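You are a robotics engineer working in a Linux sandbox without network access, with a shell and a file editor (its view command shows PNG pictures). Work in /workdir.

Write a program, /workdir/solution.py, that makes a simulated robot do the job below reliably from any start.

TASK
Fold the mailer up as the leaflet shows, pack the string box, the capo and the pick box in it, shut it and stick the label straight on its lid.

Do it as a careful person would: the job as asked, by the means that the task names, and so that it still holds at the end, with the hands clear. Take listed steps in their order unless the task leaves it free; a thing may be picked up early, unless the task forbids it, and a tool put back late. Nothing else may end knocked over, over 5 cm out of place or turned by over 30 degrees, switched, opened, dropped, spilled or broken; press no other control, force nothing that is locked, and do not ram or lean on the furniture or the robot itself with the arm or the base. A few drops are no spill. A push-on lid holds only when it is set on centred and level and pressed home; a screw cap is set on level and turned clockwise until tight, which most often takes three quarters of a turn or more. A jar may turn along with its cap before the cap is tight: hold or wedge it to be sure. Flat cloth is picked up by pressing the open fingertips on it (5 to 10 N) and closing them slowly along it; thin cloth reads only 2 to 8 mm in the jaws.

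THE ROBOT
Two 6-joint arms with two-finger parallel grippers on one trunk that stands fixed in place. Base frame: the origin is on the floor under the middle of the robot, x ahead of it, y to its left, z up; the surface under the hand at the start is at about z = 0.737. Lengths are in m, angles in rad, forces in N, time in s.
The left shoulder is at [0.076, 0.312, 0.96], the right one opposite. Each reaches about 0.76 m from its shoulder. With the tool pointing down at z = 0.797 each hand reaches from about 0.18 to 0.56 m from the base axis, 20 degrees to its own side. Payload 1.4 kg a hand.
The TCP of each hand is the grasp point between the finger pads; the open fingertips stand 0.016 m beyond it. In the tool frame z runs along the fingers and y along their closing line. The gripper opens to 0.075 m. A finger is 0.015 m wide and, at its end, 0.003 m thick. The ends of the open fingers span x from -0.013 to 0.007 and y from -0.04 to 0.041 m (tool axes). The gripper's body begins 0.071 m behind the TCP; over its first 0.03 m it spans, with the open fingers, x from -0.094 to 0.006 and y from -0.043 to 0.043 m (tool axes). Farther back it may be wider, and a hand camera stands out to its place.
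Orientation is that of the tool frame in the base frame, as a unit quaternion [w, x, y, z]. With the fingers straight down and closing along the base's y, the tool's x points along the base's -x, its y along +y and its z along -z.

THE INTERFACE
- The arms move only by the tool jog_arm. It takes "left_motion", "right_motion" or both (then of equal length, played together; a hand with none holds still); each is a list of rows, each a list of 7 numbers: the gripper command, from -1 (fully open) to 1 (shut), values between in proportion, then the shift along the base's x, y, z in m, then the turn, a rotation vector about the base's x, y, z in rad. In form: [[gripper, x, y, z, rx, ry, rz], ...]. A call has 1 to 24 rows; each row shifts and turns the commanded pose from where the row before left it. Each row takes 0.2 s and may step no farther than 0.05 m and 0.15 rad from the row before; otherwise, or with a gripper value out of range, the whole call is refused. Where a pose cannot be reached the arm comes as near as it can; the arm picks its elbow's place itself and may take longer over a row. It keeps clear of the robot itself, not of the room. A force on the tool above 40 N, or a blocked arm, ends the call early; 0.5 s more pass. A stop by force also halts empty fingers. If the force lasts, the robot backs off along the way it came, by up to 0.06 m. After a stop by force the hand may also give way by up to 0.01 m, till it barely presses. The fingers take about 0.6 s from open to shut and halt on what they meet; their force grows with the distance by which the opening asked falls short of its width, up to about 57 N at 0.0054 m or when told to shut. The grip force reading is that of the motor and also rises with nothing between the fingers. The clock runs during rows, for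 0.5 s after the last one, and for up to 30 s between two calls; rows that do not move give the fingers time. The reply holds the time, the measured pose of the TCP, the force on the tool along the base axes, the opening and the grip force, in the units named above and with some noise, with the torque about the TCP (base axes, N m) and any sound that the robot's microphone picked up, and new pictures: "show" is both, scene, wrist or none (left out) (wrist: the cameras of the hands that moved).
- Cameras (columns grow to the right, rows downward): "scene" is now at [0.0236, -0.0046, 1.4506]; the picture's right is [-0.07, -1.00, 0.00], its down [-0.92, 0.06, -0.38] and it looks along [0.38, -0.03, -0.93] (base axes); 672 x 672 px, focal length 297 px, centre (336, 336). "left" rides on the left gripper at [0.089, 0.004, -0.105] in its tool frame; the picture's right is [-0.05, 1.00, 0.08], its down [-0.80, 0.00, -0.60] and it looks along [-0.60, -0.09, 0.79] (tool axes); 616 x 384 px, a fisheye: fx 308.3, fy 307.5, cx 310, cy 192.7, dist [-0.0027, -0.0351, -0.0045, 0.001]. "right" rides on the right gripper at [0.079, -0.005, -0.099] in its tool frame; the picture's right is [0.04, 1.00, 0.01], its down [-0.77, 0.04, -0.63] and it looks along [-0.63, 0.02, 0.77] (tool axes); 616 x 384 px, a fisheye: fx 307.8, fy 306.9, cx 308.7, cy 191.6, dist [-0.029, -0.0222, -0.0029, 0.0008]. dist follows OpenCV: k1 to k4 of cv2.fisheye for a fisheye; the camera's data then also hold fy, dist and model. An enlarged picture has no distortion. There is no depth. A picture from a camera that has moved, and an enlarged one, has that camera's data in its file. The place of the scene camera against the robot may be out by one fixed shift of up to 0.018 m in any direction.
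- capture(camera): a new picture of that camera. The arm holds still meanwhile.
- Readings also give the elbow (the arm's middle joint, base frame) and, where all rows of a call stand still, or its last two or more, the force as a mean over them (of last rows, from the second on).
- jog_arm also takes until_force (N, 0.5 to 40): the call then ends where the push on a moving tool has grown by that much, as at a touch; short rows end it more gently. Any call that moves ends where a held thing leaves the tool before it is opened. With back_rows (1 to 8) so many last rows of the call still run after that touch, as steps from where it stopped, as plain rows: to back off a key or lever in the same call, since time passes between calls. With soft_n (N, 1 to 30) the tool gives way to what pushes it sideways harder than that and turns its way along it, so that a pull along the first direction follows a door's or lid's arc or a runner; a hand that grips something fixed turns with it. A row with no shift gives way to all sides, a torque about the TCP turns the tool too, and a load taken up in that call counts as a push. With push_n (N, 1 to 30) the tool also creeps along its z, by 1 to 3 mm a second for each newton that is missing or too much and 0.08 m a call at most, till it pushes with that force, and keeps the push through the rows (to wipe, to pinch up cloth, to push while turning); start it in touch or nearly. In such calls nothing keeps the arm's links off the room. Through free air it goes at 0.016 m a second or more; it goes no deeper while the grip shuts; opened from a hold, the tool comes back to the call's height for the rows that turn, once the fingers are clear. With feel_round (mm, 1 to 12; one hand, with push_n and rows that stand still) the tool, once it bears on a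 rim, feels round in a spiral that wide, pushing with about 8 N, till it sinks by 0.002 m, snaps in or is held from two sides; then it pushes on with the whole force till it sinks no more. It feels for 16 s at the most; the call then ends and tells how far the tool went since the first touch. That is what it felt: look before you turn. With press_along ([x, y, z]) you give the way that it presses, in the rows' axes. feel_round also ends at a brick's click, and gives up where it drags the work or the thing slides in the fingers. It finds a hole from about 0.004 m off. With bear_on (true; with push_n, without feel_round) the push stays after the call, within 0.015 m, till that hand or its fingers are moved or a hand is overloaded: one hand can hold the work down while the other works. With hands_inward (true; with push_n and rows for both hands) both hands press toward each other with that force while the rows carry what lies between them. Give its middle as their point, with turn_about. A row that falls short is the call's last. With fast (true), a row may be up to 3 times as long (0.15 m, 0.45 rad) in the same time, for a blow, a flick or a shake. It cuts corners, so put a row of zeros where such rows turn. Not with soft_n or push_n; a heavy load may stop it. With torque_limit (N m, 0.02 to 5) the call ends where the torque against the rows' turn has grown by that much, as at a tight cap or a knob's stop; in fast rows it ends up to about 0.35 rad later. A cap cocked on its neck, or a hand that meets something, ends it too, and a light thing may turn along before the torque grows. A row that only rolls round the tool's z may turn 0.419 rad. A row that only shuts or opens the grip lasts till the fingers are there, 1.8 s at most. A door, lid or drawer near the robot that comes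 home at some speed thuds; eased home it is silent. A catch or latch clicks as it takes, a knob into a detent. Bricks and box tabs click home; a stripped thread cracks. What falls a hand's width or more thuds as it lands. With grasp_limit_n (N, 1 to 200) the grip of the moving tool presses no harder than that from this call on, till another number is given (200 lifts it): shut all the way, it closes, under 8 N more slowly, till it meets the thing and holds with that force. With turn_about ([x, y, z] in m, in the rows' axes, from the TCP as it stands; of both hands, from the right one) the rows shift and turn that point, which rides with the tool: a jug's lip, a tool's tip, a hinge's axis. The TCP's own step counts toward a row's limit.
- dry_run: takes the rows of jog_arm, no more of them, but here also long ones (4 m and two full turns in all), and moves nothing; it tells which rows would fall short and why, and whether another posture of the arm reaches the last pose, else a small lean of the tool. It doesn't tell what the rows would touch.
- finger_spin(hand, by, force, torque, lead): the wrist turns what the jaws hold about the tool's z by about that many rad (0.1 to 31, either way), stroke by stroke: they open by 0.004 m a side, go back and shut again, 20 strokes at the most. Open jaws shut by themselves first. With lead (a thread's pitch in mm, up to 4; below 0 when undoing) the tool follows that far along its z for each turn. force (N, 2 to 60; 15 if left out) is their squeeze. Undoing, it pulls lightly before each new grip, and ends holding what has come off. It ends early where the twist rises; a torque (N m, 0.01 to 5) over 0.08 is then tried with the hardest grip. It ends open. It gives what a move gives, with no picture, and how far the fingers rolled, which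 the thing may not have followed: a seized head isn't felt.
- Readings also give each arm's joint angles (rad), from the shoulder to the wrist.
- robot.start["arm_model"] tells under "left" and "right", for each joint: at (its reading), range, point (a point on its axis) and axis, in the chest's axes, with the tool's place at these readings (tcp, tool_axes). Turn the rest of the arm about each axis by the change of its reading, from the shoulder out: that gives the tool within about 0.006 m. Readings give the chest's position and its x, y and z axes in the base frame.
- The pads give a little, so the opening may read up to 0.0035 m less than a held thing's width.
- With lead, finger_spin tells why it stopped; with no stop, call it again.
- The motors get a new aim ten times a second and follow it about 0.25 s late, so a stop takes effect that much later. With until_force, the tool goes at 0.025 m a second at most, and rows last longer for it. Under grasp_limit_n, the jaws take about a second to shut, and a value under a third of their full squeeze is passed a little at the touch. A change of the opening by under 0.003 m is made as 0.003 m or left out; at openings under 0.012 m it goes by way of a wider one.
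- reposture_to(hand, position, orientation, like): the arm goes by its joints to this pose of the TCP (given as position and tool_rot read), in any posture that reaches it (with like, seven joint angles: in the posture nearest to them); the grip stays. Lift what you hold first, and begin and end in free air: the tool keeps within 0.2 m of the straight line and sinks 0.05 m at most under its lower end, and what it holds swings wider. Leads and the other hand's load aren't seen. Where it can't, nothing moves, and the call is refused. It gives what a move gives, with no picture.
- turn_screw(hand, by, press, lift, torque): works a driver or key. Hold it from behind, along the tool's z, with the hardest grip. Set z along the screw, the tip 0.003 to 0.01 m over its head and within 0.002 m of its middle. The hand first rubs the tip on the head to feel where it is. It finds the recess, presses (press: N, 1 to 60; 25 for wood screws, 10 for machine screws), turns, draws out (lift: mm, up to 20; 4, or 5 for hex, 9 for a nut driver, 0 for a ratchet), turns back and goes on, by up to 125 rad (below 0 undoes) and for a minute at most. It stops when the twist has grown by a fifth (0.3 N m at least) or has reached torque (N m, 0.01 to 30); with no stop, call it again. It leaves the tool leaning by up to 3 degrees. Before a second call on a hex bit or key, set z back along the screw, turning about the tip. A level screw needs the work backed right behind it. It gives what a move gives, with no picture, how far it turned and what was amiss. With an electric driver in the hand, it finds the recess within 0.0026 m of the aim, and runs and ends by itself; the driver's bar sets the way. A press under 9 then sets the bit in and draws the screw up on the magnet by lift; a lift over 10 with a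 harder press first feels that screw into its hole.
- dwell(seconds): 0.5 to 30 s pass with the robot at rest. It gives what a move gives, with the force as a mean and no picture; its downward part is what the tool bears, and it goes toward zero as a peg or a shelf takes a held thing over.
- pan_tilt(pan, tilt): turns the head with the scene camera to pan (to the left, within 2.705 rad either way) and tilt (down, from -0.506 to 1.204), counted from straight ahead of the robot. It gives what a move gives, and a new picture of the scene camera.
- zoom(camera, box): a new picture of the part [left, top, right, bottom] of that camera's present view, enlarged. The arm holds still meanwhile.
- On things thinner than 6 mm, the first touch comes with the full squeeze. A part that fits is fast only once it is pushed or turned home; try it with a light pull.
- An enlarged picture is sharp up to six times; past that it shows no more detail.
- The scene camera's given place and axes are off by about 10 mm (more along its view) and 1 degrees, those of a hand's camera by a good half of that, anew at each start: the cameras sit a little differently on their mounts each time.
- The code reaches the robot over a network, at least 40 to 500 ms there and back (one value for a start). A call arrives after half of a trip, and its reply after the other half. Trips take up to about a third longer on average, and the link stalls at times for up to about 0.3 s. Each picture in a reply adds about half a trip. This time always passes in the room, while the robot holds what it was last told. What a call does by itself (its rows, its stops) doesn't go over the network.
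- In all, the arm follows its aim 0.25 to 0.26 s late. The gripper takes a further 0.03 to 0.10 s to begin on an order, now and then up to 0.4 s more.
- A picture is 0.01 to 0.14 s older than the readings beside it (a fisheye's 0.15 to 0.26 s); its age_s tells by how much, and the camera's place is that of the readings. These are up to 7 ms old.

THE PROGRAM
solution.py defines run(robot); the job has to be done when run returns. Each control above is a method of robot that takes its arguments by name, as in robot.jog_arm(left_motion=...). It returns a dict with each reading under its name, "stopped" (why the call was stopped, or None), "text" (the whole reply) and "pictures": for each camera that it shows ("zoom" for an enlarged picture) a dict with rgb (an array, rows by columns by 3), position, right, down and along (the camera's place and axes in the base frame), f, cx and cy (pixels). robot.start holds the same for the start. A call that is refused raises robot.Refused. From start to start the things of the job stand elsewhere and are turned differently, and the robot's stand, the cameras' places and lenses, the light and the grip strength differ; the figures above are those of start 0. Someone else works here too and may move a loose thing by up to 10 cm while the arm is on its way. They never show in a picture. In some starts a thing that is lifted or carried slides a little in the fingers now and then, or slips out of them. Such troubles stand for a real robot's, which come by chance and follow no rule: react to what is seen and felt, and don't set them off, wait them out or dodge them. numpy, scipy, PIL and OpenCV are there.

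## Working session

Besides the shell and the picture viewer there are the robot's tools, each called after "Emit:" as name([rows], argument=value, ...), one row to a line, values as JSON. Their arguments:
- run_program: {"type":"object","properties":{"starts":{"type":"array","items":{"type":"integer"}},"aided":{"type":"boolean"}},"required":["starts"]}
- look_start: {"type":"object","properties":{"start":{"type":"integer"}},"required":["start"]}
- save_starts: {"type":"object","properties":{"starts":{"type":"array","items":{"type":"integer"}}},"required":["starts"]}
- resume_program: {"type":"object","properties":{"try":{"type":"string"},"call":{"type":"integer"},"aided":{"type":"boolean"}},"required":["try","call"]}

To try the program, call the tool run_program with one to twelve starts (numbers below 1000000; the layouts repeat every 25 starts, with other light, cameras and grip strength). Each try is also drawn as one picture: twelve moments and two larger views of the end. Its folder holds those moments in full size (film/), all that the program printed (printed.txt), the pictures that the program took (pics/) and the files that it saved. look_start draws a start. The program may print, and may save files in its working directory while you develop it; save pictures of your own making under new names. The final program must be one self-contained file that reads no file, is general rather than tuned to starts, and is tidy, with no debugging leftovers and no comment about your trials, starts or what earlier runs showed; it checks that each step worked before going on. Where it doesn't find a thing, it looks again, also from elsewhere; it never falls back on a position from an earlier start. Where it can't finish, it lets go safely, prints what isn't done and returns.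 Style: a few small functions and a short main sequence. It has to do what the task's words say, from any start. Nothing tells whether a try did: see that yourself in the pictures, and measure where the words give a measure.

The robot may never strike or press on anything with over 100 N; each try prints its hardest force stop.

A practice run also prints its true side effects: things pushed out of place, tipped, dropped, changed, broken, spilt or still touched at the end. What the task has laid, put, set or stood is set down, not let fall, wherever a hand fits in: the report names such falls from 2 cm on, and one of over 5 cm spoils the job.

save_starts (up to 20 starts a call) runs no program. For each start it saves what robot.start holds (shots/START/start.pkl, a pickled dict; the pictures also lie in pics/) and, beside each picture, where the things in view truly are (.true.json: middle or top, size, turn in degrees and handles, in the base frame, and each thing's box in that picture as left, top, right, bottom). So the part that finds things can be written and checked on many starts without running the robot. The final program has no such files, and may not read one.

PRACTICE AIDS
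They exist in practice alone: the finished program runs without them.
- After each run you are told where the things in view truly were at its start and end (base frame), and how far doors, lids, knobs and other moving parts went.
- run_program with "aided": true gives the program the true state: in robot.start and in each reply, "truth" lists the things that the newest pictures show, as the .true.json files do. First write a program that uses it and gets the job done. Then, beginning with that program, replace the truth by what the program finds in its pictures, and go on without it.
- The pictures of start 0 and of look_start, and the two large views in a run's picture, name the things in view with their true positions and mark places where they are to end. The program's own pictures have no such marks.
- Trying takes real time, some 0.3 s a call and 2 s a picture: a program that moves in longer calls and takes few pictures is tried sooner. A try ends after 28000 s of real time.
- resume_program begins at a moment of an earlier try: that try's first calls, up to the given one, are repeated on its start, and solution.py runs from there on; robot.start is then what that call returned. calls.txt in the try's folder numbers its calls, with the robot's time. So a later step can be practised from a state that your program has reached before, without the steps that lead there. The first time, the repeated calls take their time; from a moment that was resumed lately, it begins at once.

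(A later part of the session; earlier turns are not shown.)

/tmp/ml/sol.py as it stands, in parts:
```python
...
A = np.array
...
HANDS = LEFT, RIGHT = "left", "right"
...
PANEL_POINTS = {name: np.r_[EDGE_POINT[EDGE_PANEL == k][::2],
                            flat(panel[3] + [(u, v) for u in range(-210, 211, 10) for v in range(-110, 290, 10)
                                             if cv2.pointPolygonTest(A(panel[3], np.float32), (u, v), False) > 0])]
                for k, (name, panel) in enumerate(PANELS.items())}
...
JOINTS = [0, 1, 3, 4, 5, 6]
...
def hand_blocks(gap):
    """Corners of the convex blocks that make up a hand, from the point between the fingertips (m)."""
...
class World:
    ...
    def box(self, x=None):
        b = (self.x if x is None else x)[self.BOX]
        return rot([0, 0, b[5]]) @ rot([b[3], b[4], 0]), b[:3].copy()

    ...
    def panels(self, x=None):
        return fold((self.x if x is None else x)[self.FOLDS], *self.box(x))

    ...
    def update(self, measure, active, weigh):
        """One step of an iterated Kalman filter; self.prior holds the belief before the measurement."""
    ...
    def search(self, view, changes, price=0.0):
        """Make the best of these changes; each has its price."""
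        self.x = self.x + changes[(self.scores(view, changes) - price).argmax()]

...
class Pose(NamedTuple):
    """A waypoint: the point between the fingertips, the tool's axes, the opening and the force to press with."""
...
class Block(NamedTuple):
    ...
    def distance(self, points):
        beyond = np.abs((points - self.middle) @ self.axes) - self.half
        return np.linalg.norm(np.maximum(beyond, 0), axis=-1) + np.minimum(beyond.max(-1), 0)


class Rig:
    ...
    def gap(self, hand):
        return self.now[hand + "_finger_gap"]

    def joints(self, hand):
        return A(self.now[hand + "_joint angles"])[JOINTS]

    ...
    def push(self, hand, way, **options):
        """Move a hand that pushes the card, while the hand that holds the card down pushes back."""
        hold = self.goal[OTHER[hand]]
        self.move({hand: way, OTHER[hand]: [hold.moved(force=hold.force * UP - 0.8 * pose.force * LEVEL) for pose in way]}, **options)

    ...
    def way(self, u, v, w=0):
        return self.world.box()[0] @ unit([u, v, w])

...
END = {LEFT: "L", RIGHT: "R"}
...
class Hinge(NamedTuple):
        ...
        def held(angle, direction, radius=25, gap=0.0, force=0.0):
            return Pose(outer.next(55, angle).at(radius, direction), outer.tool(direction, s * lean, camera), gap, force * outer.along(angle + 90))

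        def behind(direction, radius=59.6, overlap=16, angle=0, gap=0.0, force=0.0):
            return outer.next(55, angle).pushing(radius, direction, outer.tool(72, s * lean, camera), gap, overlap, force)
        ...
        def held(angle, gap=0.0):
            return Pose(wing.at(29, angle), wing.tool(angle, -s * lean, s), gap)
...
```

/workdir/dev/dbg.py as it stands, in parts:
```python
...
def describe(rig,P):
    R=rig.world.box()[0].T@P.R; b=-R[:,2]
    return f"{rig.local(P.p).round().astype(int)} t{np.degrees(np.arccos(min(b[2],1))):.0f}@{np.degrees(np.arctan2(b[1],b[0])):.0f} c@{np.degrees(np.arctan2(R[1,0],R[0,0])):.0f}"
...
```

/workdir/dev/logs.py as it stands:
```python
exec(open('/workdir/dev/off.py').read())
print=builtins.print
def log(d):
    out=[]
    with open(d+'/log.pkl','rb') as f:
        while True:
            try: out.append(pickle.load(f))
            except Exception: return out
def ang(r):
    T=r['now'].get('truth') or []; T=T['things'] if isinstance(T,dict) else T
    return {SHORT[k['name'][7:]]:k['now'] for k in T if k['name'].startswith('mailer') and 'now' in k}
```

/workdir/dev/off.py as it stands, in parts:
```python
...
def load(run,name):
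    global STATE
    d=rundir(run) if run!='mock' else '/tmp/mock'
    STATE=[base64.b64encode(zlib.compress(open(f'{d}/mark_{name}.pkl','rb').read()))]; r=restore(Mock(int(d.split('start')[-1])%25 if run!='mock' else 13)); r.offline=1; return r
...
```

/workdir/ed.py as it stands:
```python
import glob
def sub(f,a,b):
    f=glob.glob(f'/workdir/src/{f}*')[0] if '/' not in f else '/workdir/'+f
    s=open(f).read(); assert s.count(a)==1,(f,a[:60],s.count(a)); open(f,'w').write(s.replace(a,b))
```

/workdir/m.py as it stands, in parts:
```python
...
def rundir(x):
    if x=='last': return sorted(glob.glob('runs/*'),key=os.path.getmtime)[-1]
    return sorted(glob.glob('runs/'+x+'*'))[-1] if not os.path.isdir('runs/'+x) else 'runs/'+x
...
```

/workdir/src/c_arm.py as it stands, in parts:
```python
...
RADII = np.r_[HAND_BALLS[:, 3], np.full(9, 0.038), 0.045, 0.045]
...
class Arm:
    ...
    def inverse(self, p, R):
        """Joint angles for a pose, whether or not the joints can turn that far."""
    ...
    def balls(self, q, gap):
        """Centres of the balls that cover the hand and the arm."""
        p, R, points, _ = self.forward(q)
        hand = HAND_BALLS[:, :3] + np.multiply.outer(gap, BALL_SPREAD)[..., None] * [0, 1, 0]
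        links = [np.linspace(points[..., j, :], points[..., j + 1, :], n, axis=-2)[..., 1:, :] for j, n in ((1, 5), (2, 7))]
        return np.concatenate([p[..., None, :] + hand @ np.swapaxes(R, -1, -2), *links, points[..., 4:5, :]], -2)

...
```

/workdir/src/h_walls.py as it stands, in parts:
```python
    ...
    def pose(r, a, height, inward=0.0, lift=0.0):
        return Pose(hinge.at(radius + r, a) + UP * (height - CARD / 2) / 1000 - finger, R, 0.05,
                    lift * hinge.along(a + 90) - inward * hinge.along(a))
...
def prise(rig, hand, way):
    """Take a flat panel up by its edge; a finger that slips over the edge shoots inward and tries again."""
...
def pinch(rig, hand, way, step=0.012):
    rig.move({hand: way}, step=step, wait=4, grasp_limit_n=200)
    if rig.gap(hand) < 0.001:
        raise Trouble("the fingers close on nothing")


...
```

```bash
cd /workdir; ./tr 120_start60 355 510 | cut -c1-170; python3 dev/lg.py 120_start60 396 409 r outerR topR innerR | cut -c1-200; echo; ./tr 120_start69 340 470 | cut -c1-170
```

```text
372 ! stopped in row 3 (right hand)
373 ! ['heard: click, click']
376 done F22/25 err [2 6 1] back=88 bearL=90 fearL=90 front=88 innerL=99 outerL=90 topL=80
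385 - right side wall 0
398 prised innerL=95 innerR=12 outerR=12 topL=85 topR=12
400 ! stopped in row 15 (right hand): the held thing left the tool; the commanded pose is now th []
402 peak err [-3 1 -1] innerR=154 outerR=4 topR=17
406 peak innerR=24 outerR=74 topR=3
407 done F29/13 innerR=53 outerR=39 topL=87
413 look (0.458 -0.047 -91) innerR=53~-5 outerR=38~31 topR=4~66
413 - right side wall 1
472 done F27/25 err [-3 1 -1] bearR=89 fearR=89 innerL=88 innerR=69 outerR=88 topL=93 topR=34
476 look (0.458 -0.048 -91) innerR=69~95 outerR=52 topR=34~8
476 - right side wall 2
501 right side wall: the inner wall does not go in over the ears
502 done F27/19 err [-3 -1 -2] bearR=92 fearR=92
506 look (0.458 -0.048 -91) fearR=92~75 innerR=69~94 topR=34~9
506 - right side wall 3
396 prise  r[184 -8 2] e[4 0 -1] F[11 2 6] g51 outerR=0 topR=0 innerR=0 box[-1 1 1 -0 t0] 
397 prise  r[184 -8 6] e[4 0 4] F[11 1 0] g51 outerR=2 topR=0 innerR=0 box[-1 1 1 -0 t0] 
398 prise  r[174 -10 48] e[-49 2 21] F[10 1 -3] g49 outerR=12 topR=12 innerR=12 box[-1 1 2 -0 t1] 
399 lift_side  r[199 -10 33] e[6 5 -25] F[3 -5 10] g3 outerR=-0 topR=2 innerR=39 box[-1 1 1 1 t0] 
400 lift_side  r[110 -9 22] e[1 1 -10] F[1 1 1] g0 outerR=6 topR=9 innerR=154 box[0 3 2 -0 t1] stopped in row 15 (right hand): the held thing lef
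401 lift_side  r[110 -8 14] e[1 0 -2] F[0 0 2] g0 outerR=4 topR=17 innerR=154 box[1 3 1 1 t0] 
402 lift_side  r[110 -9 14] e[1 1 -2] F[1 -1 3] g0  
403 lift_side  r[155 -8 27] e[0 0 -1] F[-1 1 -1] g60 outerR=7 topR=6 innerR=91 box[1 3 1 1 t0] 
404 pinch  r[161 -9 25] e[-7 1 1] F[1 0 0] g2 outerR=6 topR=3 innerR=79 box[1 3 1 1 t0] 
405 lift_side  r[113 -10 77] e[6 2 -3] F[2 0 0] g2 outerR=74 topR=3 innerR=24 box[2 2 1 1 t0] 
406 lift_side  r[113 -10 77] e[6 2 -3] F[2 -1 -1] g2  
407 lift_side  r[144 -10 99] e[0 2 5] F[-1 2 1] g75 outerR=39 topR=4 innerR=53 box[2 2 1 1 t0] 
408 let_go  r[143 -10 98] e[0 2 5] F[0 0 0] g75 outerR=39 topR=4 innerR=53 box[2 1 2 -0 t1] 
409 let_go  r[143 -10 98] e[0 2 5] F[0 0 0] g75 outerR=38 topR=4 innerR=53 box[2 1 1 -0 t0] 

342 - left side wall 0
359 prised innerL=13 outerL=8 topL=66
362 peak bearL=101 fearL=101 innerL=9 outerL=-0 topL=158
366 peak bearL=95 fearL=96 innerL=-5 outerL=63 topL=45
367 done F10/24 innerL=-1 outerL=32 topL=70
371 - left side wall 1
371 plan 13 2s l[-126 -22 76] t28@-99 c@-87 | r[25 -4 21] t30@-56 c@-90
396 ! ['heard: click, click']
398 done F25/23 err [1 3 0] back=88 bearL=90 fearL=90 front=88 innerL=100 outerL=90 topL=80
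402 look (0.436 0.157 -91) bearL=90~79 fearL=90~96 innerL=100~-0 topL=80~27
402 - right side wall 0
402 plan 22 6s r[195 -8 25] t10@-53 c@-91 | l[-95 -50 73] t26@-90 c@-90
417 prised innerL=96 topL=84 topR=8
420 peak innerR=136 topR=44
424 peak innerR=17 outerR=69 topR=15
425 done F28/12 innerR=41 topR=20
429 - right side wall 1
```

```bash
cd /workdir; python3 dev/lg.py 120_start69 414 421 r outerR topR innerR back wingR lid fearR bearR| cut -c1-200; cat >> dev/logs.py <<'E'
def at_call(run,n):
    d=rundir(run); rig=load(run,max(m for m in (int(f.split('_')[-1][:-4]) for f in glob.glob(d+'/mark_*')) if m<=n)); r=[r for r in log(d) if r['n']==n][0]
    rig.now.update(r['now']); rig.world.x=r['x'].copy(); rig.goal={h:Pose(*g) for h,g in r['goal'].items()}; return rig,r
def nearest(rig,h):
    p,R=rig.pose(h); out=[]
    for name,(Q,t) in rig.world.panels().items():
        X=(PANEL_POINTS[name]@Q.T+t-p)@R
        d=[np.linalg.norm(np.maximum(np.maximum(b.min(0)-X,X-b.max(0)),0),axis=1).min() for b in hand_blocks(rig.gap(h))]
        if min(d)<.012: out.append('%s %.0f/b%d'%(name,min(d)*1000,np.argmin(d)))
    c=rig.arms[h].balls(rig.arms[h].inverse(p,R)[None],A([rig.gap(h)]))[0]
    for name,b in rig.obstacles.items():
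        D=b.distance(c)-RADII
        if D.min()<.02: out.append('%s %.0f/%d'%(name,D.min()*1000,D.argmin()))
    return describe(rig,Pose(p,R))+' '+' '.join(out)
E
cat > /tmp/q7.py <<'E'
exec(open('/workdir/dev/logs.py').read())
for d in sorted(glob.glob('/workdir/runs/120_*')):
    run=d.split('/')[-1]; cur=None
    for l in open(d+'/trace.txt'):
        m=re.search(r'- folding the (\w+) side wall',l)
        if m: cur=m[1]
        if cur and 'prised' in l:
            rig,r=at_call(run,int(l.split()[0])); a=ang(r); R=rig.world.box()[0]
            print(run[9:],r['n'],cur[0],[round(a.get(k+END[cur],-1)) for k in('outer','top','inner','wing','fear','bear')],'back %.0f'%a.get('back',-1),'F',(A(rig.now[cur+'_wrist_force'])@R).round(),nearest(rig,cur),'q',rig.joints(cur).round(2).tolist())
E
python3 /tmp/q7.py; grep -A14 "^def hand_blocks" src/c_arm.py
```

```text
414 prise  r[192 -8 3] e[0 0 -2] F[-1 0 5] g50 outerR=0 topR=0 innerR=0 fearR=94 box[0 -1 1 0 t0] 
415 prise  r[183 -9 4] e[4 1 -3] F[10 0 3] g51 outerR=-0 topR=0 innerR=0 fearR=94 box[0 -1 1 0 t0] 
416 prise  r[182 -9 10] e[5 1 1] F[12 -2 0] g51 outerR=2 topR=1 innerR=0 fearR=94 box[0 -1 1 0 t0] 
417 prise  r[131 -19 59] e[-6 11 12] F[0 0 1] g50 outerR=0 topR=8 innerR=-1 fearR=94 bearR=92 box[0 -1 1 0 t0] 
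418 lift_side  r[214 -4 4] e[-10 5 4] F[4 -2 3] g0 outerR=-0 topR=5 innerR=-2 fearR=94 box[0 -1 1 0 t0] 
419 lift_side  r[118 -6 11] e[-7 -2 0] F[1 0 1] g0 outerR=-0 topR=45 innerR=135 fearR=94 bearR=92 box[0 -1 1 0 t0] 
420 lift_side  r[118 -6 11] e[-7 -2 0] F[1 0 1] g0 outerR=-0 topR=44 innerR=136 fearR=94 bearR=92 box[1 -1 1 0 t0] 
421 lift_side  r[154 -7 29] e[1 -1 -3] F[0 0 0] g60 outerR=-0 topR=23 innerR=78 fearR=94 bearR=92 box[1 -1 1 0 t0] 
54 439 l [6, 51, 15, -1, 88, 94] back 80 F [-3. -1.  2.] [-125   -8   71] t32@-99 c@-86  q [0.83, 0.84, 1.31, 0.62, 1.94, 0.75]
54 509 r [4, 69, 13, -1, 95, 94] back -1 F [2. 1. 1.] [125  -8  71] t32@-81 c@-94 lid 0/b0 wingR 0/b0 q [0.15, 0.3, 2.21, 0.09, 1.57, 0.2]
60 342 l [4, 63, 14, -1, 94, 94] back 80 F [-2.  1.  1.] [-125   -8   70] t25@-103 c@-87 lid 5/b1 wingL 4/b1 q [0.48, 0.52, 1.81, 0.4, 1.68, 0.52]
60 398 r [12, 12, 12, -1, 93, -1] back -1 F [10.  1. -3.] [125  -8  69] t13@-64 c@-91 lid 6/b0 wingR 5/b0 q [0.21, 0.67, 1.61, 0.76, 1.64, 0.22]
61 352 l [8, 58, 14, -1, 80, 95] back 79 F [-2.  1.  1.] [-125   -8   69] t13@-116 c@-89 lid 0/b1 wingL 1/b1 q [0.58, 0.52, 1.84, 0.64, 1.62, 0.59]
61 432 r [0, 6, -1, -1, 77, 92] back -1 F [-1.  0.  1.] [125  -8  71] t32@-81 c@-94 lid 2/b0 wingR 1/b0 q [0.48, 0.39, 2.12, 0.11, 1.75, 0.51]
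61 458 r [8, 64, 13, -1, 77, 92] back -1 F [ 1. -0.  0.] [125  -8  71] t32@-81 c@-94 lid 1/b0 wingR 1/b0 q [0.44, 0.37, 2.13, 0.1, 1.78, 0.49]
66 410 l [5, 68, 13, -1, 93, 94] back 79 F [-1.  0.  1.] [-125   -8   70] t25@-103 c@-87 lid 7/b1 wingL 7/b1 q [0.24, 0.39, 2.01, 0.31, 1.56, 0.22]
66 472 r [6, 60, 13, -1, 96, 92] back -1 F [1. 1. 1.] [125  -8  71] t32@-81 c@-94 lid 1/b0 wingR 1/b0 q [0.59, 0.46, 1.93, 0.23, 1.83, 0.56]
67 599 l [8, 52, 14, -1, 92, 94] back 78 F [-3. -1.  2.] [-125   -8   69] t13@-116 c@-89 lid 1/b1 wingL 1/b1 q [0.53, 0.76, 1.45, 0.87, 1.76, 1.04]
67 740 r [0, 7, -2, -1, 94, 97] back -1 F [1. 0. 0.] [125  -8  71] t32@-81 c@-94 lid 0/b0 wingR 0/b0 q [0.62, 0.39, 2.13, 0.09, 1.86, 0.77]
67 764 r [14, 50, 17, -1, 94, 97] back -1 F [2. 0. 1.] [125  -8  71] t32@-81 c@-94 lid 0/b0 wingR 0/b0 q [0.62, 0.36, 2.16, 0.09, 1.91, 0.78]
69 359 l [8, 66, 13, -1, 96, 95] back 79 F [-1.  0.  1.] [-125   -8   70] t25@-103 c@-87 lid 7/b1 wingL 6/b1 q [-0.02, 0.32, 2.1, 0.31, 1.48, -0.0]
69 417 r [0, 8, -1, -1, 94, 92] back -1 F [ 0. -0.  1.] [125  -8  71] t32@-81 c@-94 lid 0/b0 wingR 0/b0 q [0.78, 0.65, 1.64, 0.44, 1.83, 0.77]
71 467 l [7, 65, 13, -1, 88, 94] back 79 F [-2.  0.  2.] [-125   -8   70] t25@-103 c@-87 lid 8/b1 wingL 7/b1 q [0.31, 0.27, 2.22, 0.21, 1.67, 0.43]
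71 526 r [2, 71, 14, -1, 94, 93] back -1 F [2. 1. 0.] [125  -8  71] t32@-81 c@-94  q [0.6, 0.48, 1.97, 0.23, 1.8, 0.55]
72 430 l [5, 61, 13, -1, 84, 95] back 84 F [-1.  2.  1.] [-125   -8   71] t32@-99 c@-86 lid 4/b1 wingL 4/b1 q [0.58, 0.47, 1.97, 0.24, 1.8, 0.6]
72 492 r [5, 70, 12, -1, 90, 92] back -1 F [ 1. -1.  2.] [125  -8  71] t32@-81 c@-94 lid 0/b0 wingR 0/b0 q [0.28, 0.3, 2.23, 0.09, 1.62, 0.3]
73 442 l [7, 55, 14, -1, 87, 90] back 79 F [-3.  0.  2.] [-125   -8   70] t25@-103 c@-87 lid 8/b1 wingL 7/b1 q [0.73, 0.68, 1.59, 0.62, 1.79, 0.72]
73 522 r [0, 3, -1, -1, 92, 94] back -1 F [ 1. -0. -0.] [125  -8  71] t32@-81 c@-94 lid 0/b0 wingR 0/b0 q [0.36, 0.36, 2.17, 0.1, 1.68, 0.37]
73 550 r [10, 62, 13, -1, 92, 94] back -1 F [3. 0. 1.] [125  -8  71] t32@-81 c@-94 lid 0/b0 wingR 0/b0 q [0.36, 0.35, 2.16, 0.1, 1.72, 0.36]
8 523 l [8, 64, 13, -1, 92, 93] back 80 F [-2.  1.  0.] [-125   -8   70] t25@-103 c@-87 lid 5/b1 wingL 5/b1 q [0.47, 0.4, 2.01, 0.25, 1.63, 0.37]
8 574 r [2, 66, 13, -1, 93, 96] back -1 F [1. 1. 2.] [125  -8  71] t32@-81 c@-94 lid 1/b0 wingR 1/b0 q [0.53, 0.22, 2.31, 0.11, 1.88, 0.68]
```

```bash
cd /workdir; cat > /tmp/e4.py <<'E'
from ed import sub
sub('i_','''            prise=up * lying, under=[behind(75, 82, 0, gap=0.05), behind(55, 82, 0), behind(30, 82, 0), behind(7, 69, 0), behind(22, overlap=15)],
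''','''            prise=up * lying, catch=[held(0, 80, 30, 0.05), held(0, 80, 30)] * lying,
            under=[held(0, 80, 30, 0.06)] * lying + [held(0, 80, 80, 0.06), behind(55, 82, 0), behind(30, 82, 0), behind(9, 69, 0), behind(26, overlap=15)],
''')
sub('i_','''        prise(rig, hand, way.prise)
    rig.push(hand, way.under''','''        prise(rig, hand, way.prise)
        pinch(rig, hand, way.catch)
    rig.push(hand, way.under''')
E
PYTHONPATH=. python3 /tmp/e4.py; sed -i 's/p,R=rig.pose(h); out=\[\]/p,R=_pose(rig,h); out=[]/' dev/logs.py; ./tr 120_start61 360 380 | cut -c1-170;  ./tr 120_start61 580 | cut -c1-170
```

```text
360 done F12/25 innerL=-1 outerL=36 topL=64
364 - left side wall 1
364 plan 19 7s l[-124 -17 79] t21@-103 c@-88 | r[58 -4 21] t30@-91 c@-125
370 ! ['right hand out of reach, approached as far as the arm can: row 4 (row 4: the arm would meet the robo']
370 left side wall: an arm was stopped on its way
371 done F2/24 err [-3 -3 0] 
377 look (0.357 -0.072 -90) fearR=76
377 - left side wall 2
377 plan 12 2s l[-126 -22 77] t13@-112 c@-89 | r[58 -4 21] t30@-30 c@-30
586 peak err [ 0 -9 6] tuck=-10 wingR=147
587 done F11/2 err [-3 -4 2] tuck=-1 wingR=85
591 - lid's left wing 0
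591 here inf -> goal (0.35 0.06 -90) dislike 6
591 MOVE to (0.350 0.060 -90) 
593 no room
593 lid's left wing: it is not seen where it was
595 done F4/1 
597 - lid's left wing 0
597 here inf -> goal (0.35 0.06 -90) dislike 6
597 MOVE to (0.350 0.060 -90) 
604 done F5/1 err [-3 2 1] 
608 look (0.352 0.056 -91) innerL=87~96 topL=93~84
619 peak err [-1 7 -6] tuck=-11 wingL=147
620 done F2/10 err [-4 4 -2] tuck=-1 wingL=86
624 look (0.355 0.050 -89) topL=93~84
624 - lid's tuck flap 0
624 plan 12 1s l[ 0 71 251] t30@175 c@-178 | r[128 109 19] t52@9 c@-85
635 peak err [-8 -4 1] TILT 2 lid=1 tuck=82
636 done F3/11 err [-7 -2 1] tuck=46
640 look (0.360 0.048 -90) err [ 0 -3 0] topL=93~84
640 - shutting the lid 0
661 ! stopped in row 5 (left hand): the held thing left the tool; the commanded pose is now the []
663 peak err [-17 -3 3] TILT 5 lid=68 tuck=74 wingR=88
664 done F9/14 err [-17 -2 3] lid=40 tuck=52 wingR=86
670 look (0.367 0.053 -97) innerL=87~96 topL=93~84 wingL=86~63
670 - shutting the lid 1
676 ! ['right hand out of reach, approached as far as the arm can: row 3 (row 3: the arm would meet the othe']
676 shutting the lid: an arm was stopped on its way
677 done F2/8 
683 look (0.367 0.053 -97) innerL=87~96 topL=93~84 wingL=86~63
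683 - shutting the lid 2
689 ! ['right hand out of reach, approached as far as the arm can: row 2 (row 2: the arm would meet the othe']
689 shutting the lid: an arm was stopped on its way
690 done F2/11 
696 look (0.367 0.053 -97) innerL=87~96 topL=93~84 wingL=86~63
696 - shutting the lid 3
705 ! ['left hand out of reach, approached as far as the arm can: row 2 (row 2: the arm would meet the other']
705 shutting the lid: an arm was stopped on its way
706 done F2/11 
712 look (0.367 0.053 -97) topL=93~84 wingL=86~64
712 - shutting the lid 4
718 ! ['right hand out of reach, approached as far as the arm can: row 1 (row 1: the arm would meet the othe']
718 shutting the lid: an arm was stopped on its way
719 done F3/2 
725 look (0.366 0.053 -97) topL=93~84 wingL=86~63
725 - shutting the lid 5
736 ! ['left hand out of reach, approached as far as the arm can: row 2 (row 2: the arm would meet the other']
736 shutting the lid: an arm was stopped on its way
737 done F1/10 err [-3 -1 0] 
743 look (0.366 0.053 -97) topL=93~84 wingL=86~63
743 - shutting the lid 6
752 ! ['left hand out of reach, approached as far as the arm can: row 2 (row 2: the arm would meet the other']
752 shutting the lid: an arm was stopped on its way
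753 done F1/10 err [-3 -1 0] 
759 look (0.366 0.053 -97) topL=93~84 wingL=86~63
759 ERROR FAILED shutting the lid: Trouble('shutting the lid does not work') [('shut_lid', 2100), ('persist', 1493)]
759 END FAILED shutting the lid: Trouble('shutting the lid does not work') t=1578 real 2451 cpu 265 MB 289
```

```bash
cd /workdir; sed -n '/^640/,/^689/p' runs/120_start61/trace.txt | grep -v "see " | cut -c1-200; python3 dev/lg.py 120_start61 644 677 lr lid tuck back | cut -c1-200; sed -n '/^RADII\|^def hand_blocks/,$p' src/c_arm.py | head -0; cat src/c_arm.py
```

```text
640   look (0.360 0.048 -90) err [ 0 -3  0] topL=93~84
640 - shutting the lid 0 t=1365
640   plan 5 0s l[ 40  82 261] t26@-160 c@176 | r[128 109  19] t52@9 c@-85
661   ! stopped in row 5 (left hand): the held thing left the tool; the commanded pose is now the  []
663    peak (0.366 0.051 -90) err [-17  -3   3] TILT 5 lid=68 tuck=74 wingR=88
664    done F9/14 (0.366 0.051 -90) err [-17  -2   3] lid=40 tuck=52 wingR=86
670   look (0.367 0.053 -97) err [ 0 -2  0] innerL=87~96 topL=93~84 wingL=86~63
670 - shutting the lid 1 t=1414
670   plan 1 0s l[ 40 -29 207] t11@-90 c@180 | r[118 109  19] t44@9 c@-86
676   !  ['right hand out of reach, approached as far as the arm can: row 3 (row 3: the arm would meet the othe']
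676 shutting the lid: an arm was stopped on its way
677    done F2/8 (0.367 0.053 -97) err [ 0 -2  0] 
683   look (0.367 0.053 -97) err [ 0 -2  0] innerL=87~96 topL=93~84 wingL=86~63
683 - shutting the lid 2 t=1440
683   plan 1 0s l[ 40 -30 208] t11@-90 c@180 | r[118 109  19] t44@9 c@-86
689   !  ['right hand out of reach, approached as far as the arm can: row 2 (row 2: the arm would meet the othe']
644 settle  l[40 82 263] e[0 0 -2] F[-1 0 -1] g55 r[58 77 20] e[0 1 -1] F[0 -2 -1] g0 lid=1 tuck=46 back=90 box[-3 0 1 0 t0] 
645 take_hold  l[40 82 263] e[0 0 -2] F[0 0 -1] g55 r[49 76 2] e[-1 -2 -4] F[0 -1 0] g0  
646 take_hold  l[40 82 263] e[0 0 -2] F[-2 -1 0] g55 r[50 76 -2] e[-2 -2 3] F[0 0 11] g0  
649 crease_tuc  l[41 67 210] e[-1 -1 1] F[1 1 0] g55 r[50 76 -2] e[-2 -2 3] F[1 2 10] g0  
650 settle  l[40 66 211] e[0 0 0] F[1 2 1] g55 r[50 76 -2] e[-2 -2 3] F[0 0 9] g0  
651 track  l[39 57 205] e[1 -2 -5] F[1 0 2] g52 r[50 76 -2] e[-2 -2 3] F[0 1 10] g0 lid=3 tuck=47 back=90 box[-3 0 1 0 t0] 
652 track  l[40 50 198] e[0 -4 -3] F[1 1 1] g52 r[50 76 -2] e[-2 -2 3] F[1 2 10] g0 lid=7 tuck=50 back=91 box[-3 0 1 0 t0] 
653 track  l[40 40 193] e[0 -2 -3] F[0 2 3] g52 r[51 76 -2] e[-3 -2 3] F[1 2 10] g0 lid=11 tuck=54 back=91 box[-3 0 1 0 t0] 
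654 track  l[40 31 188] e[0 -2 -4] F[0 2 4] g49 r[50 76 -2] e[-2 -2 3] F[-1 1 10] g0 lid=13 tuck=62 back=91 box[-3 0 1 0 t0] 
655 track  l[40 19 179] e[-1 1 -3] F[0 2 6] g49 r[50 76 -2] e[-2 -2 3] F[1 1 10] g0 lid=19 tuck=71 back=91 box[-3 0 1 0 t0] 
656 track  l[40 4 165] e[0 7 3] F[-1 -2 5] g49 r[50 76 -2] e[-2 -2 3] F[0 2 10] g0 lid=28 tuck=78 back=91 box[-3 0 1 0 t0] 
657 track  l[40 -3 152] e[0 7 4] F[0 -3 5] g45 r[50 76 -2] e[-2 -2 3] F[0 1 9] g0 lid=36 tuck=80 back=91 box[-2 6 1 1 t0] 
658 track  l[41 -13 140] e[-1 9 4] F[-1 -4 6] g45 r[50 75 -2] e[-2 -1 3] F[-1 2 11] g0 lid=43 tuck=81 back=91 box[-2 6 1 1 t0] 
659 track  l[38 -16 123] e[1 8 7] F[1 -4 4] g42 r[48 80 -2] e[0 -6 3] F[-1 3 9] g0 lid=52 tuck=87 back=90 box[-3 12 1 -1 t0] 
660 track  l[34 -15 113] e[4 9 8] F[-1 -6 3] g42 r[48 82 -2] e[0 -8 3] F[-1 2 8] g0 lid=58 tuck=89 back=90 box[-6 18 1 -3 t0] 
661 crease_tuc  l[36 -30 116] e[4 19 5] F[-1 -1 2] g17 r[49 83 4] e[2 -15 -3] F[-1 0 0] g0 lid=59 tuck=63 back=90 box[-3 17 1 -3 t0] stopped in row 5 (left hand): the held thing left 
662 crease_tuc  l[36 -25 109] e[4 14 13] F[-2 -6 5] g17 r[51 81 -3] e[-1 -13 4] F[3 5 13] g0 lid=68 tuck=74 back=90 box[-3 17 6 -3 t5] 
663 crease_tuc  l[36 -25 109] e[5 14 13] F[0 -6 4] g17 r[51 81 -3] e[-1 -13 4] F[3 6 12] g0  
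664 crease_tuc  l[11 -31 190] e[-2 -10 0] F[0 -1 0] g75 r[51 81 -2] e[-1 -14 3] F[2 3 13] g0 lid=40 tuck=52 back=90 box[-2 17 1 -3 t0] 
665 let_go  l[11 -31 190] e[-2 -11 0] F[-1 0 0] g75 r[52 75 1] e[-1 -8 -3] F[0 2 1] g0 lid=39 tuck=52 back=90 box[-3 11 1 -4 t0] 
666 let_go  l[11 -31 190] e[-2 -11 0] F[0 0 -1] g75 r[133 97 15] e[-2 6 4] F[1 0 1] g0 lid=39 tuck=52 back=90 box[-4 1 1 -7 t0] 
667 travel  l[-431 -150 215] e[-2 -11 -2] F[0 0 0] g75 r[537 -166 206] e[-2 6 6] F[0 -1 0] g75  box[-4 1 1 -7 t0] 
671 travel  l[41 -29 207] e[-1 0 0] F[0 -1 0] g55 r[119 109 20] e[-1 0 -1] F[0 -1 0] g0 lid=39 tuck=52 back=90 box[-2 0 1 0 t0] 
673 take_hold  l[41 -29 207] e[-1 0 0] F[0 1 0] g55 r[48 76 16] e[0 2 3] F[-1 2 0] g0  
674 settle  l[41 -29 207] e[-1 0 0] F[-1 -1 -1] g55 r[47 76 18] e[0 1 1] F[1 0 0] g0  
675 take_hold  l[38 -30 207] e[2 1 0] F[-1 -1 0] g55 r[39 79 6] e[-1 -5 -8] F[0 0 1] g0  
676 take_hold  l[38 -30 207] e[2 1 0] F[0 0 0] g55 r[43 78 -1] e[-5 -4 2] F[1 0 8] g0  
677 draw_back  l[37 -35 234] e[1 1 3] F[0 0 -1] g70 r[43 78 -1] e[0 0 0] F[1 1 8] g0  
# ---------------------------------------------------------------- arms and cameras

JOINTS = [0, 1, 3, 4, 5, 6]
TIP = A([-0.002, 0.0, 0.016])          # between the fingertips, from the TCP in tool axes
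STIFFNESS = A([70, 70, 70, 11, 11, 11])    # of the joints, N m per rad
SAG = rad([0, 0.05, 0.08, 0.55, 0.5, 0])   # how far the joints give, per N m
# Balls that cover a hand: x, y, z from the fingertips and radius (mm). The first two are the fingertips.
FINGER_BALLS = [(x, s * y, z, r) for x, y, z, r in (
    (0, 1, -4, 4), (1, 3, -17, 5), (-13, 3, -18, 5), (-1, 6, -34, 8), (-17, 6, -34, 7), (-31, 6, -36, 7),
    (-5, 10, -57, 12), (-28, 10, -57, 12), (-51, 10, -59, 12)) for s in (1, -1)]
HAND_BALLS = A(FINGER_BALLS + [(x, y, -94, 22) for x in (-11, -42, -73) for y in (-27, 27)] + [
    (-42, 0, -135, 34), (-42, 0, -180, 34), (91, 0, -130, 26), (40, 0, -138, 10)]) / 1000
BALL_SPREAD = np.sign(HAND_BALLS[:, 1]) * np.r_[np.full(len(FINGER_BALLS), 0.5), np.full(10, 0.22)]
RADII = np.r_[HAND_BALLS[:, 3], np.full(9, 0.038), 0.045, 0.045]
LEEWAY = np.minimum(RADII + 0.003, 0.022)      # the room that each ball should have


class Arm:
    """Kinematics of one arm, for one pose or many. Its poses are those of the point between the fingertips."""

    UPRIGHT = A([0, 0, 0, 0, np.pi / 2, 0])

    def __init__(self, start, hand):
        m, chest = start["arm_model"][hand], A(start["chest position"])
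        self.at, self.range = A(m["at"])[JOINTS], A(m["range"])[JOINTS]
        self.points, self.axes = A(m["point"])[JOINTS] + chest, unit(A(m["axis"])[JOINTS])
        self.R = Rotation.from_matrix(A(m["tool_axes"]).T).as_matrix()
        self.p = A(m["tcp"]) + chest + self.R @ TIP
        self.p, self.R, self.points, self.axes = self.forward(self.UPRIGHT)
        self.at = self.UPRIGHT
        self.points[4, 0] -= 0.026      # to the middle of that joint's motor
        self.straight = -np.diff(np.arctan2(*np.diff(self.points[1:4, ::2].T)))[0]      # the elbow of the stretched arm
        self.range[1:3, 0] = -0.6, self.straight + 0.2

    def forward(self, q):
        """Tip, tool axes, and a point and the axis of every joint."""
        turns = rot(self.axes * (q - self.at)[..., None])
        R, t, points, axes = np.eye(3) + 0 * turns[..., 0, :, :], np.zeros(3), [], []
        for j, (c, a) in enumerate(zip(self.points, self.axes)):
            points.append(R @ c + t)
            axes.append(R @ a)
            R = R @ turns[..., j, :, :]
            t = points[-1] - R @ c
        return R @ self.p + t, R @ self.R, np.stack(points, -2), np.stack(axes, -2)

    def inverse(self, p, R):
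        """Joint angles for a pose, whether or not the joints can turn that far."""
        base, shoulder, elbow, pitch = self.points[:4]
        centre = A([*self.points[5, :2], self.points[4, 2]])
        x, y, z = np.moveaxis(p - R @ (self.p - centre) - base, -1, 0)
        swing = np.arctan2(y, x)
        M = rot(-swing[..., None] * UP) @ R
        dip = np.arctan2(M[..., 0, 2], M[..., 2, 2]) % (2 * np.pi)
        upper, fore, wrist, foot = (complex(d[2], d[0]) for d in (elbow - shoulder, pitch - elbow, centre - pitch, shoulder - base))
        span = z + 1j * np.hypot(x, y) - foot - wrist * np.exp(1j * dip)
        cosine = (np.abs(span) ** 2 - abs(upper) ** 2 - abs(fore) ** 2) / (2 * abs(upper * fore))
        bend = self.straight + np.arccos(np.clip(cosine, -1, 1)) - 3 * np.clip(cosine - 1, 0, 0.3)
        lift = np.angle(span / (upper + fore * np.exp(1j * bend)))
        turns = [swing, lift, bend, dip - lift - bend, -np.arcsin(np.clip(M[..., 1, 2], -1, 1)), np.arctan2(M[..., 1, 0], M[..., 1, 1])]
        return self.UPRIGHT + np.stack(turns, -1) * np.sign(self.axes.sum(1))

    def slack(self, q):
        """How far the joints are from the ends of their ranges."""
        return np.minimum(q - self.range[:, 0], self.range[:, 1] - q).min(-1)

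    def balls(self, q, gap):
        """Centres of the balls that cover the hand and the arm."""
        p, R, points, _ = self.forward(q)
        hand = HAND_BALLS[:, :3] + np.multiply.outer(gap, BALL_SPREAD)[..., None] * [0, 1, 0]
        links = [np.linspace(points[..., j, :], points[..., j + 1, :], n, axis=-2)[..., 1:, :] for j, n in ((1, 5), (2, 7))]
        return np.concatenate([p[..., None, :] + hand @ np.swapaxes(R, -1, -2), *links, points[..., 4:5, :]], -2)

    def give(self, q, force):
        """How much farther the joints must be sent for the fingertips to press with this force."""
        p, _, points, axes = self.forward(q)
        return (np.cross(axes, p[..., None, :] - points) * force[..., None, :]).sum(-1) / STIFFNESS

    def sag(self, q):
        """How far the arm's own weight bends each joint."""
        p, R, points, axes = self.forward(q)
        centres = np.r_[(points[1:5] + points[2:6]) / 2, [p + R @ [-0.04, 0, -0.115]]]
        weights = np.outer([1.47, 0.98, 0.46, 0.4, 0.75], -9.81 * UP)
        return SAG * [axes[j] @ np.cross(centres - points[j], weights)[max(j - 1, 0):].sum(0) for j in range(6)]


def distance_apart(way, others):
    """The least distance between one arm's balls along a way and the other arm's along each of several ways.
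    Ways of equal length are gone together, otherwise the shorter one first."""
    use, m, n = np.r_[0, 1, 12, 13, 16:len(RADII)], len(way), others.shape[1]
    steps = np.arange(m if m == n else m + n - 1)
    a = way[..., use, :].astype(np.float32)[np.clip(steps - (n - 1) * (n < m), 0, m - 1)]
    b = others[..., use, :].astype(np.float32)[:, np.clip(steps - (m - 1) * (m < n), 0, n - 1)]
    square = (b ** 2).sum(-1)[..., None] + (a ** 2).sum(-1)[..., None, :] - b @ (2 * a.swapaxes(-1, -2))
    radii = np.r_[RADII[use][:-1], 0.03].astype(np.float32)       # the wrists' motors may come nearer than the rest
    return (np.sqrt(np.abs(square)) - np.add.outer(radii, radii)).min((1, 2, 3, 4))


class Camera:
    """A picture with its lens and its place."""

    def __init__(self, picture):
        self.rgb = picture["rgb"]
        self.p = A(picture["position"], float)
        self.R = Rotation.from_matrix(A([picture[k] for k in ("right", "down", "along")]).T).as_matrix()
        self.f = A([picture["f"], picture.get("fy", picture["f"])])
        self.centre = A([picture["cx"], picture["cy"]]) - 0.5
        self.lens = [*picture["dist"][::-1], 1] if picture.get("dist") is not None else None

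    def project(self, X):
        d = (X - self.p) @ self.R
        if self.lens is None:
            return self.centre + self.f * d[..., :2] / np.maximum(d[..., 2:], 1e-3)
        r = np.linalg.norm(d[..., :2], axis=-1, keepdims=True) + 1e-12
        angle = np.minimum(np.arctan2(r, d[..., 2:]), 1.4)
        return self.centre + self.f * d[..., :2] / r * angle * np.polyval(self.lens, angle ** 2)

    def ray(self, uv):
        xy = (A(uv, float) - self.centre) / self.f
        if self.lens is None:
            return unit(np.concatenate([xy, np.ones_like(xy[..., :1])], -1)) @ self.R.T
        angle = r = np.linalg.norm(xy, axis=-1, keepdims=True) + 1e-12
        for _ in range(8):
            angle = r / np.polyval(self.lens, angle ** 2)
        return np.concatenate([xy / r * np.sin(angle), np.cos(angle)], -1) @ self.R.T

    def on_level(self, uv, z):
        """Where the rays of these pixels meet the height z."""
        d = self.ray(uv)
        return self.p + d * (z - self.p[2]) / d[..., 2:]

    def sees(self, uv, border=4):
        inside = ((uv > border) & (uv < A(self.rgb.shape[1::-1]) - 1 - border)).all(-1)
        return inside if self.lens is None else inside & (np.linalg.norm((uv - self.centre) / self.f, axis=-1) < 0.93)


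def sample(image, uv):
    return map_coordinates(image, [uv[..., 1], uv[..., 0]], order=1, mode="nearest")


def brownness(rgb):
    smooth = cv2.GaussianBlur(rgb.astype(np.float32), (0, 0), 0.7) + 8
    return np.log(smooth[..., 0] / smooth[..., 2])


def whiteness(rgb):
    return np.log(cv2.GaussianBlur(rgb.astype(np.float32), (0, 0), 0.5).min(2) + 8)


def flutes(rgb):
    """The small dark spots that the card's flutes show on its cut faces."""
    light = np.log(cv2.GaussianBlur(rgb.astype(np.float32).mean(2), (0, 0), 0.7) + 8)
    return cv2.GaussianBlur(cv2.morphologyEx(light, cv2.MORPH_BLACKHAT, disc(7)), (0, 0), 1.5)


def disc(width):
    return cv2.getStructuringElement(cv2.MORPH_ELLIPSE, (int(width) | 1,) * 2)
```

```bash
cd /workdir; grep -h "would meet" runs/1[12]*/trace.txt | cut -c1-20 | wc -l; cat > /tmp/q8.py <<'E'
exec(open('/workdir/dev/logs.py').read())
rows=[]
for d in sorted(glob.glob('/workdir/runs/1[12]*_*')):
    if not os.path.exists(d+'/log.pkl') or not os.path.exists(d+'/mark_0.pkl'): continue
    run=d.split('/')[-1]; rig=load(run,0)
    for r in log(d):
        if r['control']!='jog_arm': continue
        now=r['now']; B=[rig.arms[h].balls(A(now[h+'_joint angles'])[JOINTS][None],A([now[h+'_finger_gap']]))[0] for h in HANDS]
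        D=np.linalg.norm(B[0][:,None]-B[1],axis=-1)-RADII[:,None]-RADII
        m=re.search(r'(\w+) hand out of reach.*?\((.*?)\)',now['text'])
        i,j=np.unravel_index(D.argmin(),D.shape)
        rows.append((D.min(),run,r['n'],i,j,m and m[1][0]+' '+m[2][:70]))
for r in rows:
    if r[5]: print('%.0f'%(r[0]*1000),*r[1:])
seen=set()
for r in sorted(rows):
    if not r[5] and r[0]<.055 and (r[3],r[4]) not in seen: seen.add((r[3],r[4])); print('ok %.0f %d/%d'%(r[0]*1000,r[3],r[4]),end='; ')
print(len(RADII))
E
python3 /tmp/q8.py
```

```text
30
533 118_start22 128 29 30 r row 5: the arm would meet the robot's body; short by 0.016 m and 0.105
534 118_start22 130 29 30 l row 10: joint 4 at its end (1 is at the shoulder
178 118_start3 319 26 19 r row 1: the arm would meet the robot's body; short by 0.004 m and 0.0 r
205 118_start3 321 26 19 r row 2: the arm would meet the robot's body; short by 0.012 m and 0.0 r
115 118_start7 388 26 26 r row 1: the arm would meet the robot's body; short by 0.005 m and 0.0 r
112 118_start7 389 26 26 r row 2: the arm would meet the robot's body; short by 0.009 m and 0.0 r
230 120_start54 106 26 19 r row 5: the arm would meet the robot's body; short by 0.009 m and 0.035
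72 120_start61 370 20 38 r row 4: the arm would meet the robot's body; short by 0.007 m and 0.017
54 120_start61 676 38 33 r row 3: the arm would meet the other arm; short by 0.012 m and 0.035 ra
55 120_start61 689 38 33 r row 2: the arm would meet the other arm; short by 0.008 m and 0.017 ra
55 120_start61 705 38 33 l row 2: the arm would meet the other arm; short by 0.025 m and 0.0 rad
54 120_start61 718 38 33 r row 1: the arm would meet the other arm; short by 0.007 m and 0.017 ra
55 120_start61 736 38 33 l row 2: the arm would meet the other arm; short by 0.018 m and 0.0 rad
55 120_start61 752 38 33 l row 2: the arm would meet the other arm; short by 0.023 m and 0.0 rad
27 120_start67 272 38 33 r row 4: the arm would meet the other arm; short by 0.022 m and 0.052 ra
27 120_start67 273 38 33 l row 1: the arm would meet the other arm; short by 0.003 m and 0.0 rad
27 120_start67 274 38 33 r row 1: the arm would meet the other arm; short by 0.004 m and 0.017 ra
33 120_start67 275 38 33 l row 4: the arm would meet the other arm; short by 0.011 m and 0.0 rad
21 120_start67 286 38 33 r row 4: the arm would meet the other arm; short by 0.011 m and 0.017 ra
21 120_start67 287 38 33 l row 2: the arm would meet the other arm; short by 0.011 m and 0.0 rad
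22 120_start67 288 38 33 r row 1: the arm would meet the other arm; short by 0.004 m and 0.017 ra
24 120_start67 289 38 33 l row 2: the arm would meet the other arm; short by 0.004 m and 0.0 rad
17 120_start67 302 38 32 r row 4: the arm would meet the other arm; short by 0.016 m and 0.035 ra
17 120_start67 303 38 32 l row 2: the arm would meet the other arm; short by 0.011 m and 0.0 rad
-2 120_start67 694 38 37 l row 7: the arm would meet the other arm; short by 0.016 m and 0.0 rad
-2 120_start67 695 38 37 l row 2: the arm would meet the other arm; short by 0.007 m and 0.0 rad
-1 120_start67 697 38 37 r row 2: the arm would meet the other arm; short by 0.004 m and 0.0 rad
-1 120_start67 698 38 37 l row 2: the arm would meet the other arm; short by 0.009 m and 0.0 rad
164 120_start8 443 26 26 l row 1: the arm would meet the robot's body; short by 0.004 m and 0.0 r
167 120_start8 445 26 26 l row 2: the arm would meet the robot's body; short by 0.005 m and 0.0 r
166 120_start8 446 26 26 l row 2: the arm would meet the robot's body; short by 0.011 m and 0.0 r
ok -22 38/38; ok -1 38/37; ok 8 38/26; ok 16 37/38; ok 17 22/38; ok 17 38/32; ok 18 23/26; ok 19 16/26; ok 20 38/35; ok 21 17/38; ok 21 18/38; ok 22 38/33; ok 23 26/26; ok 23 18/23; ok 23 17/26; ok 23 22/19; ok 24 20/23; ok 24 20/38; ok 26 38/21; ok 29 22/23; ok 29 23/21; ok 30 38/30; ok 31 38/36; ok 32 16/19; ok 32 26/38; ok 33 36/38; ok 33 26/22; ok 33 34/38; ok 34 23/19; ok 34 38/25; ok 35 11/26; ok 35 1/1; ok 35 17/19; ok 36 18/26; ok 36 38/23; ok 37 3/1; ok 37 25/38; ok 39 38/34; ok 40 18/22; ok 40 22/26; ok 41 22/21; ok 42 26/23; ok 42 33/38; ok 42 31/38; ok 42 22/14; ok 43 10/26; ok 44 20/26; ok 44 10/19; ok 45 30/38; ok 46 22/12; ok 47 20/22; ok 48 26/19; ok 48 4/26; ok 48 20/19; ok 50 32/38; ok 51 13/26; ok 52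 18/19; ok 52 38/19; ok 53 23/35; ok 55 15/19; ok 55 13/23; 39
```

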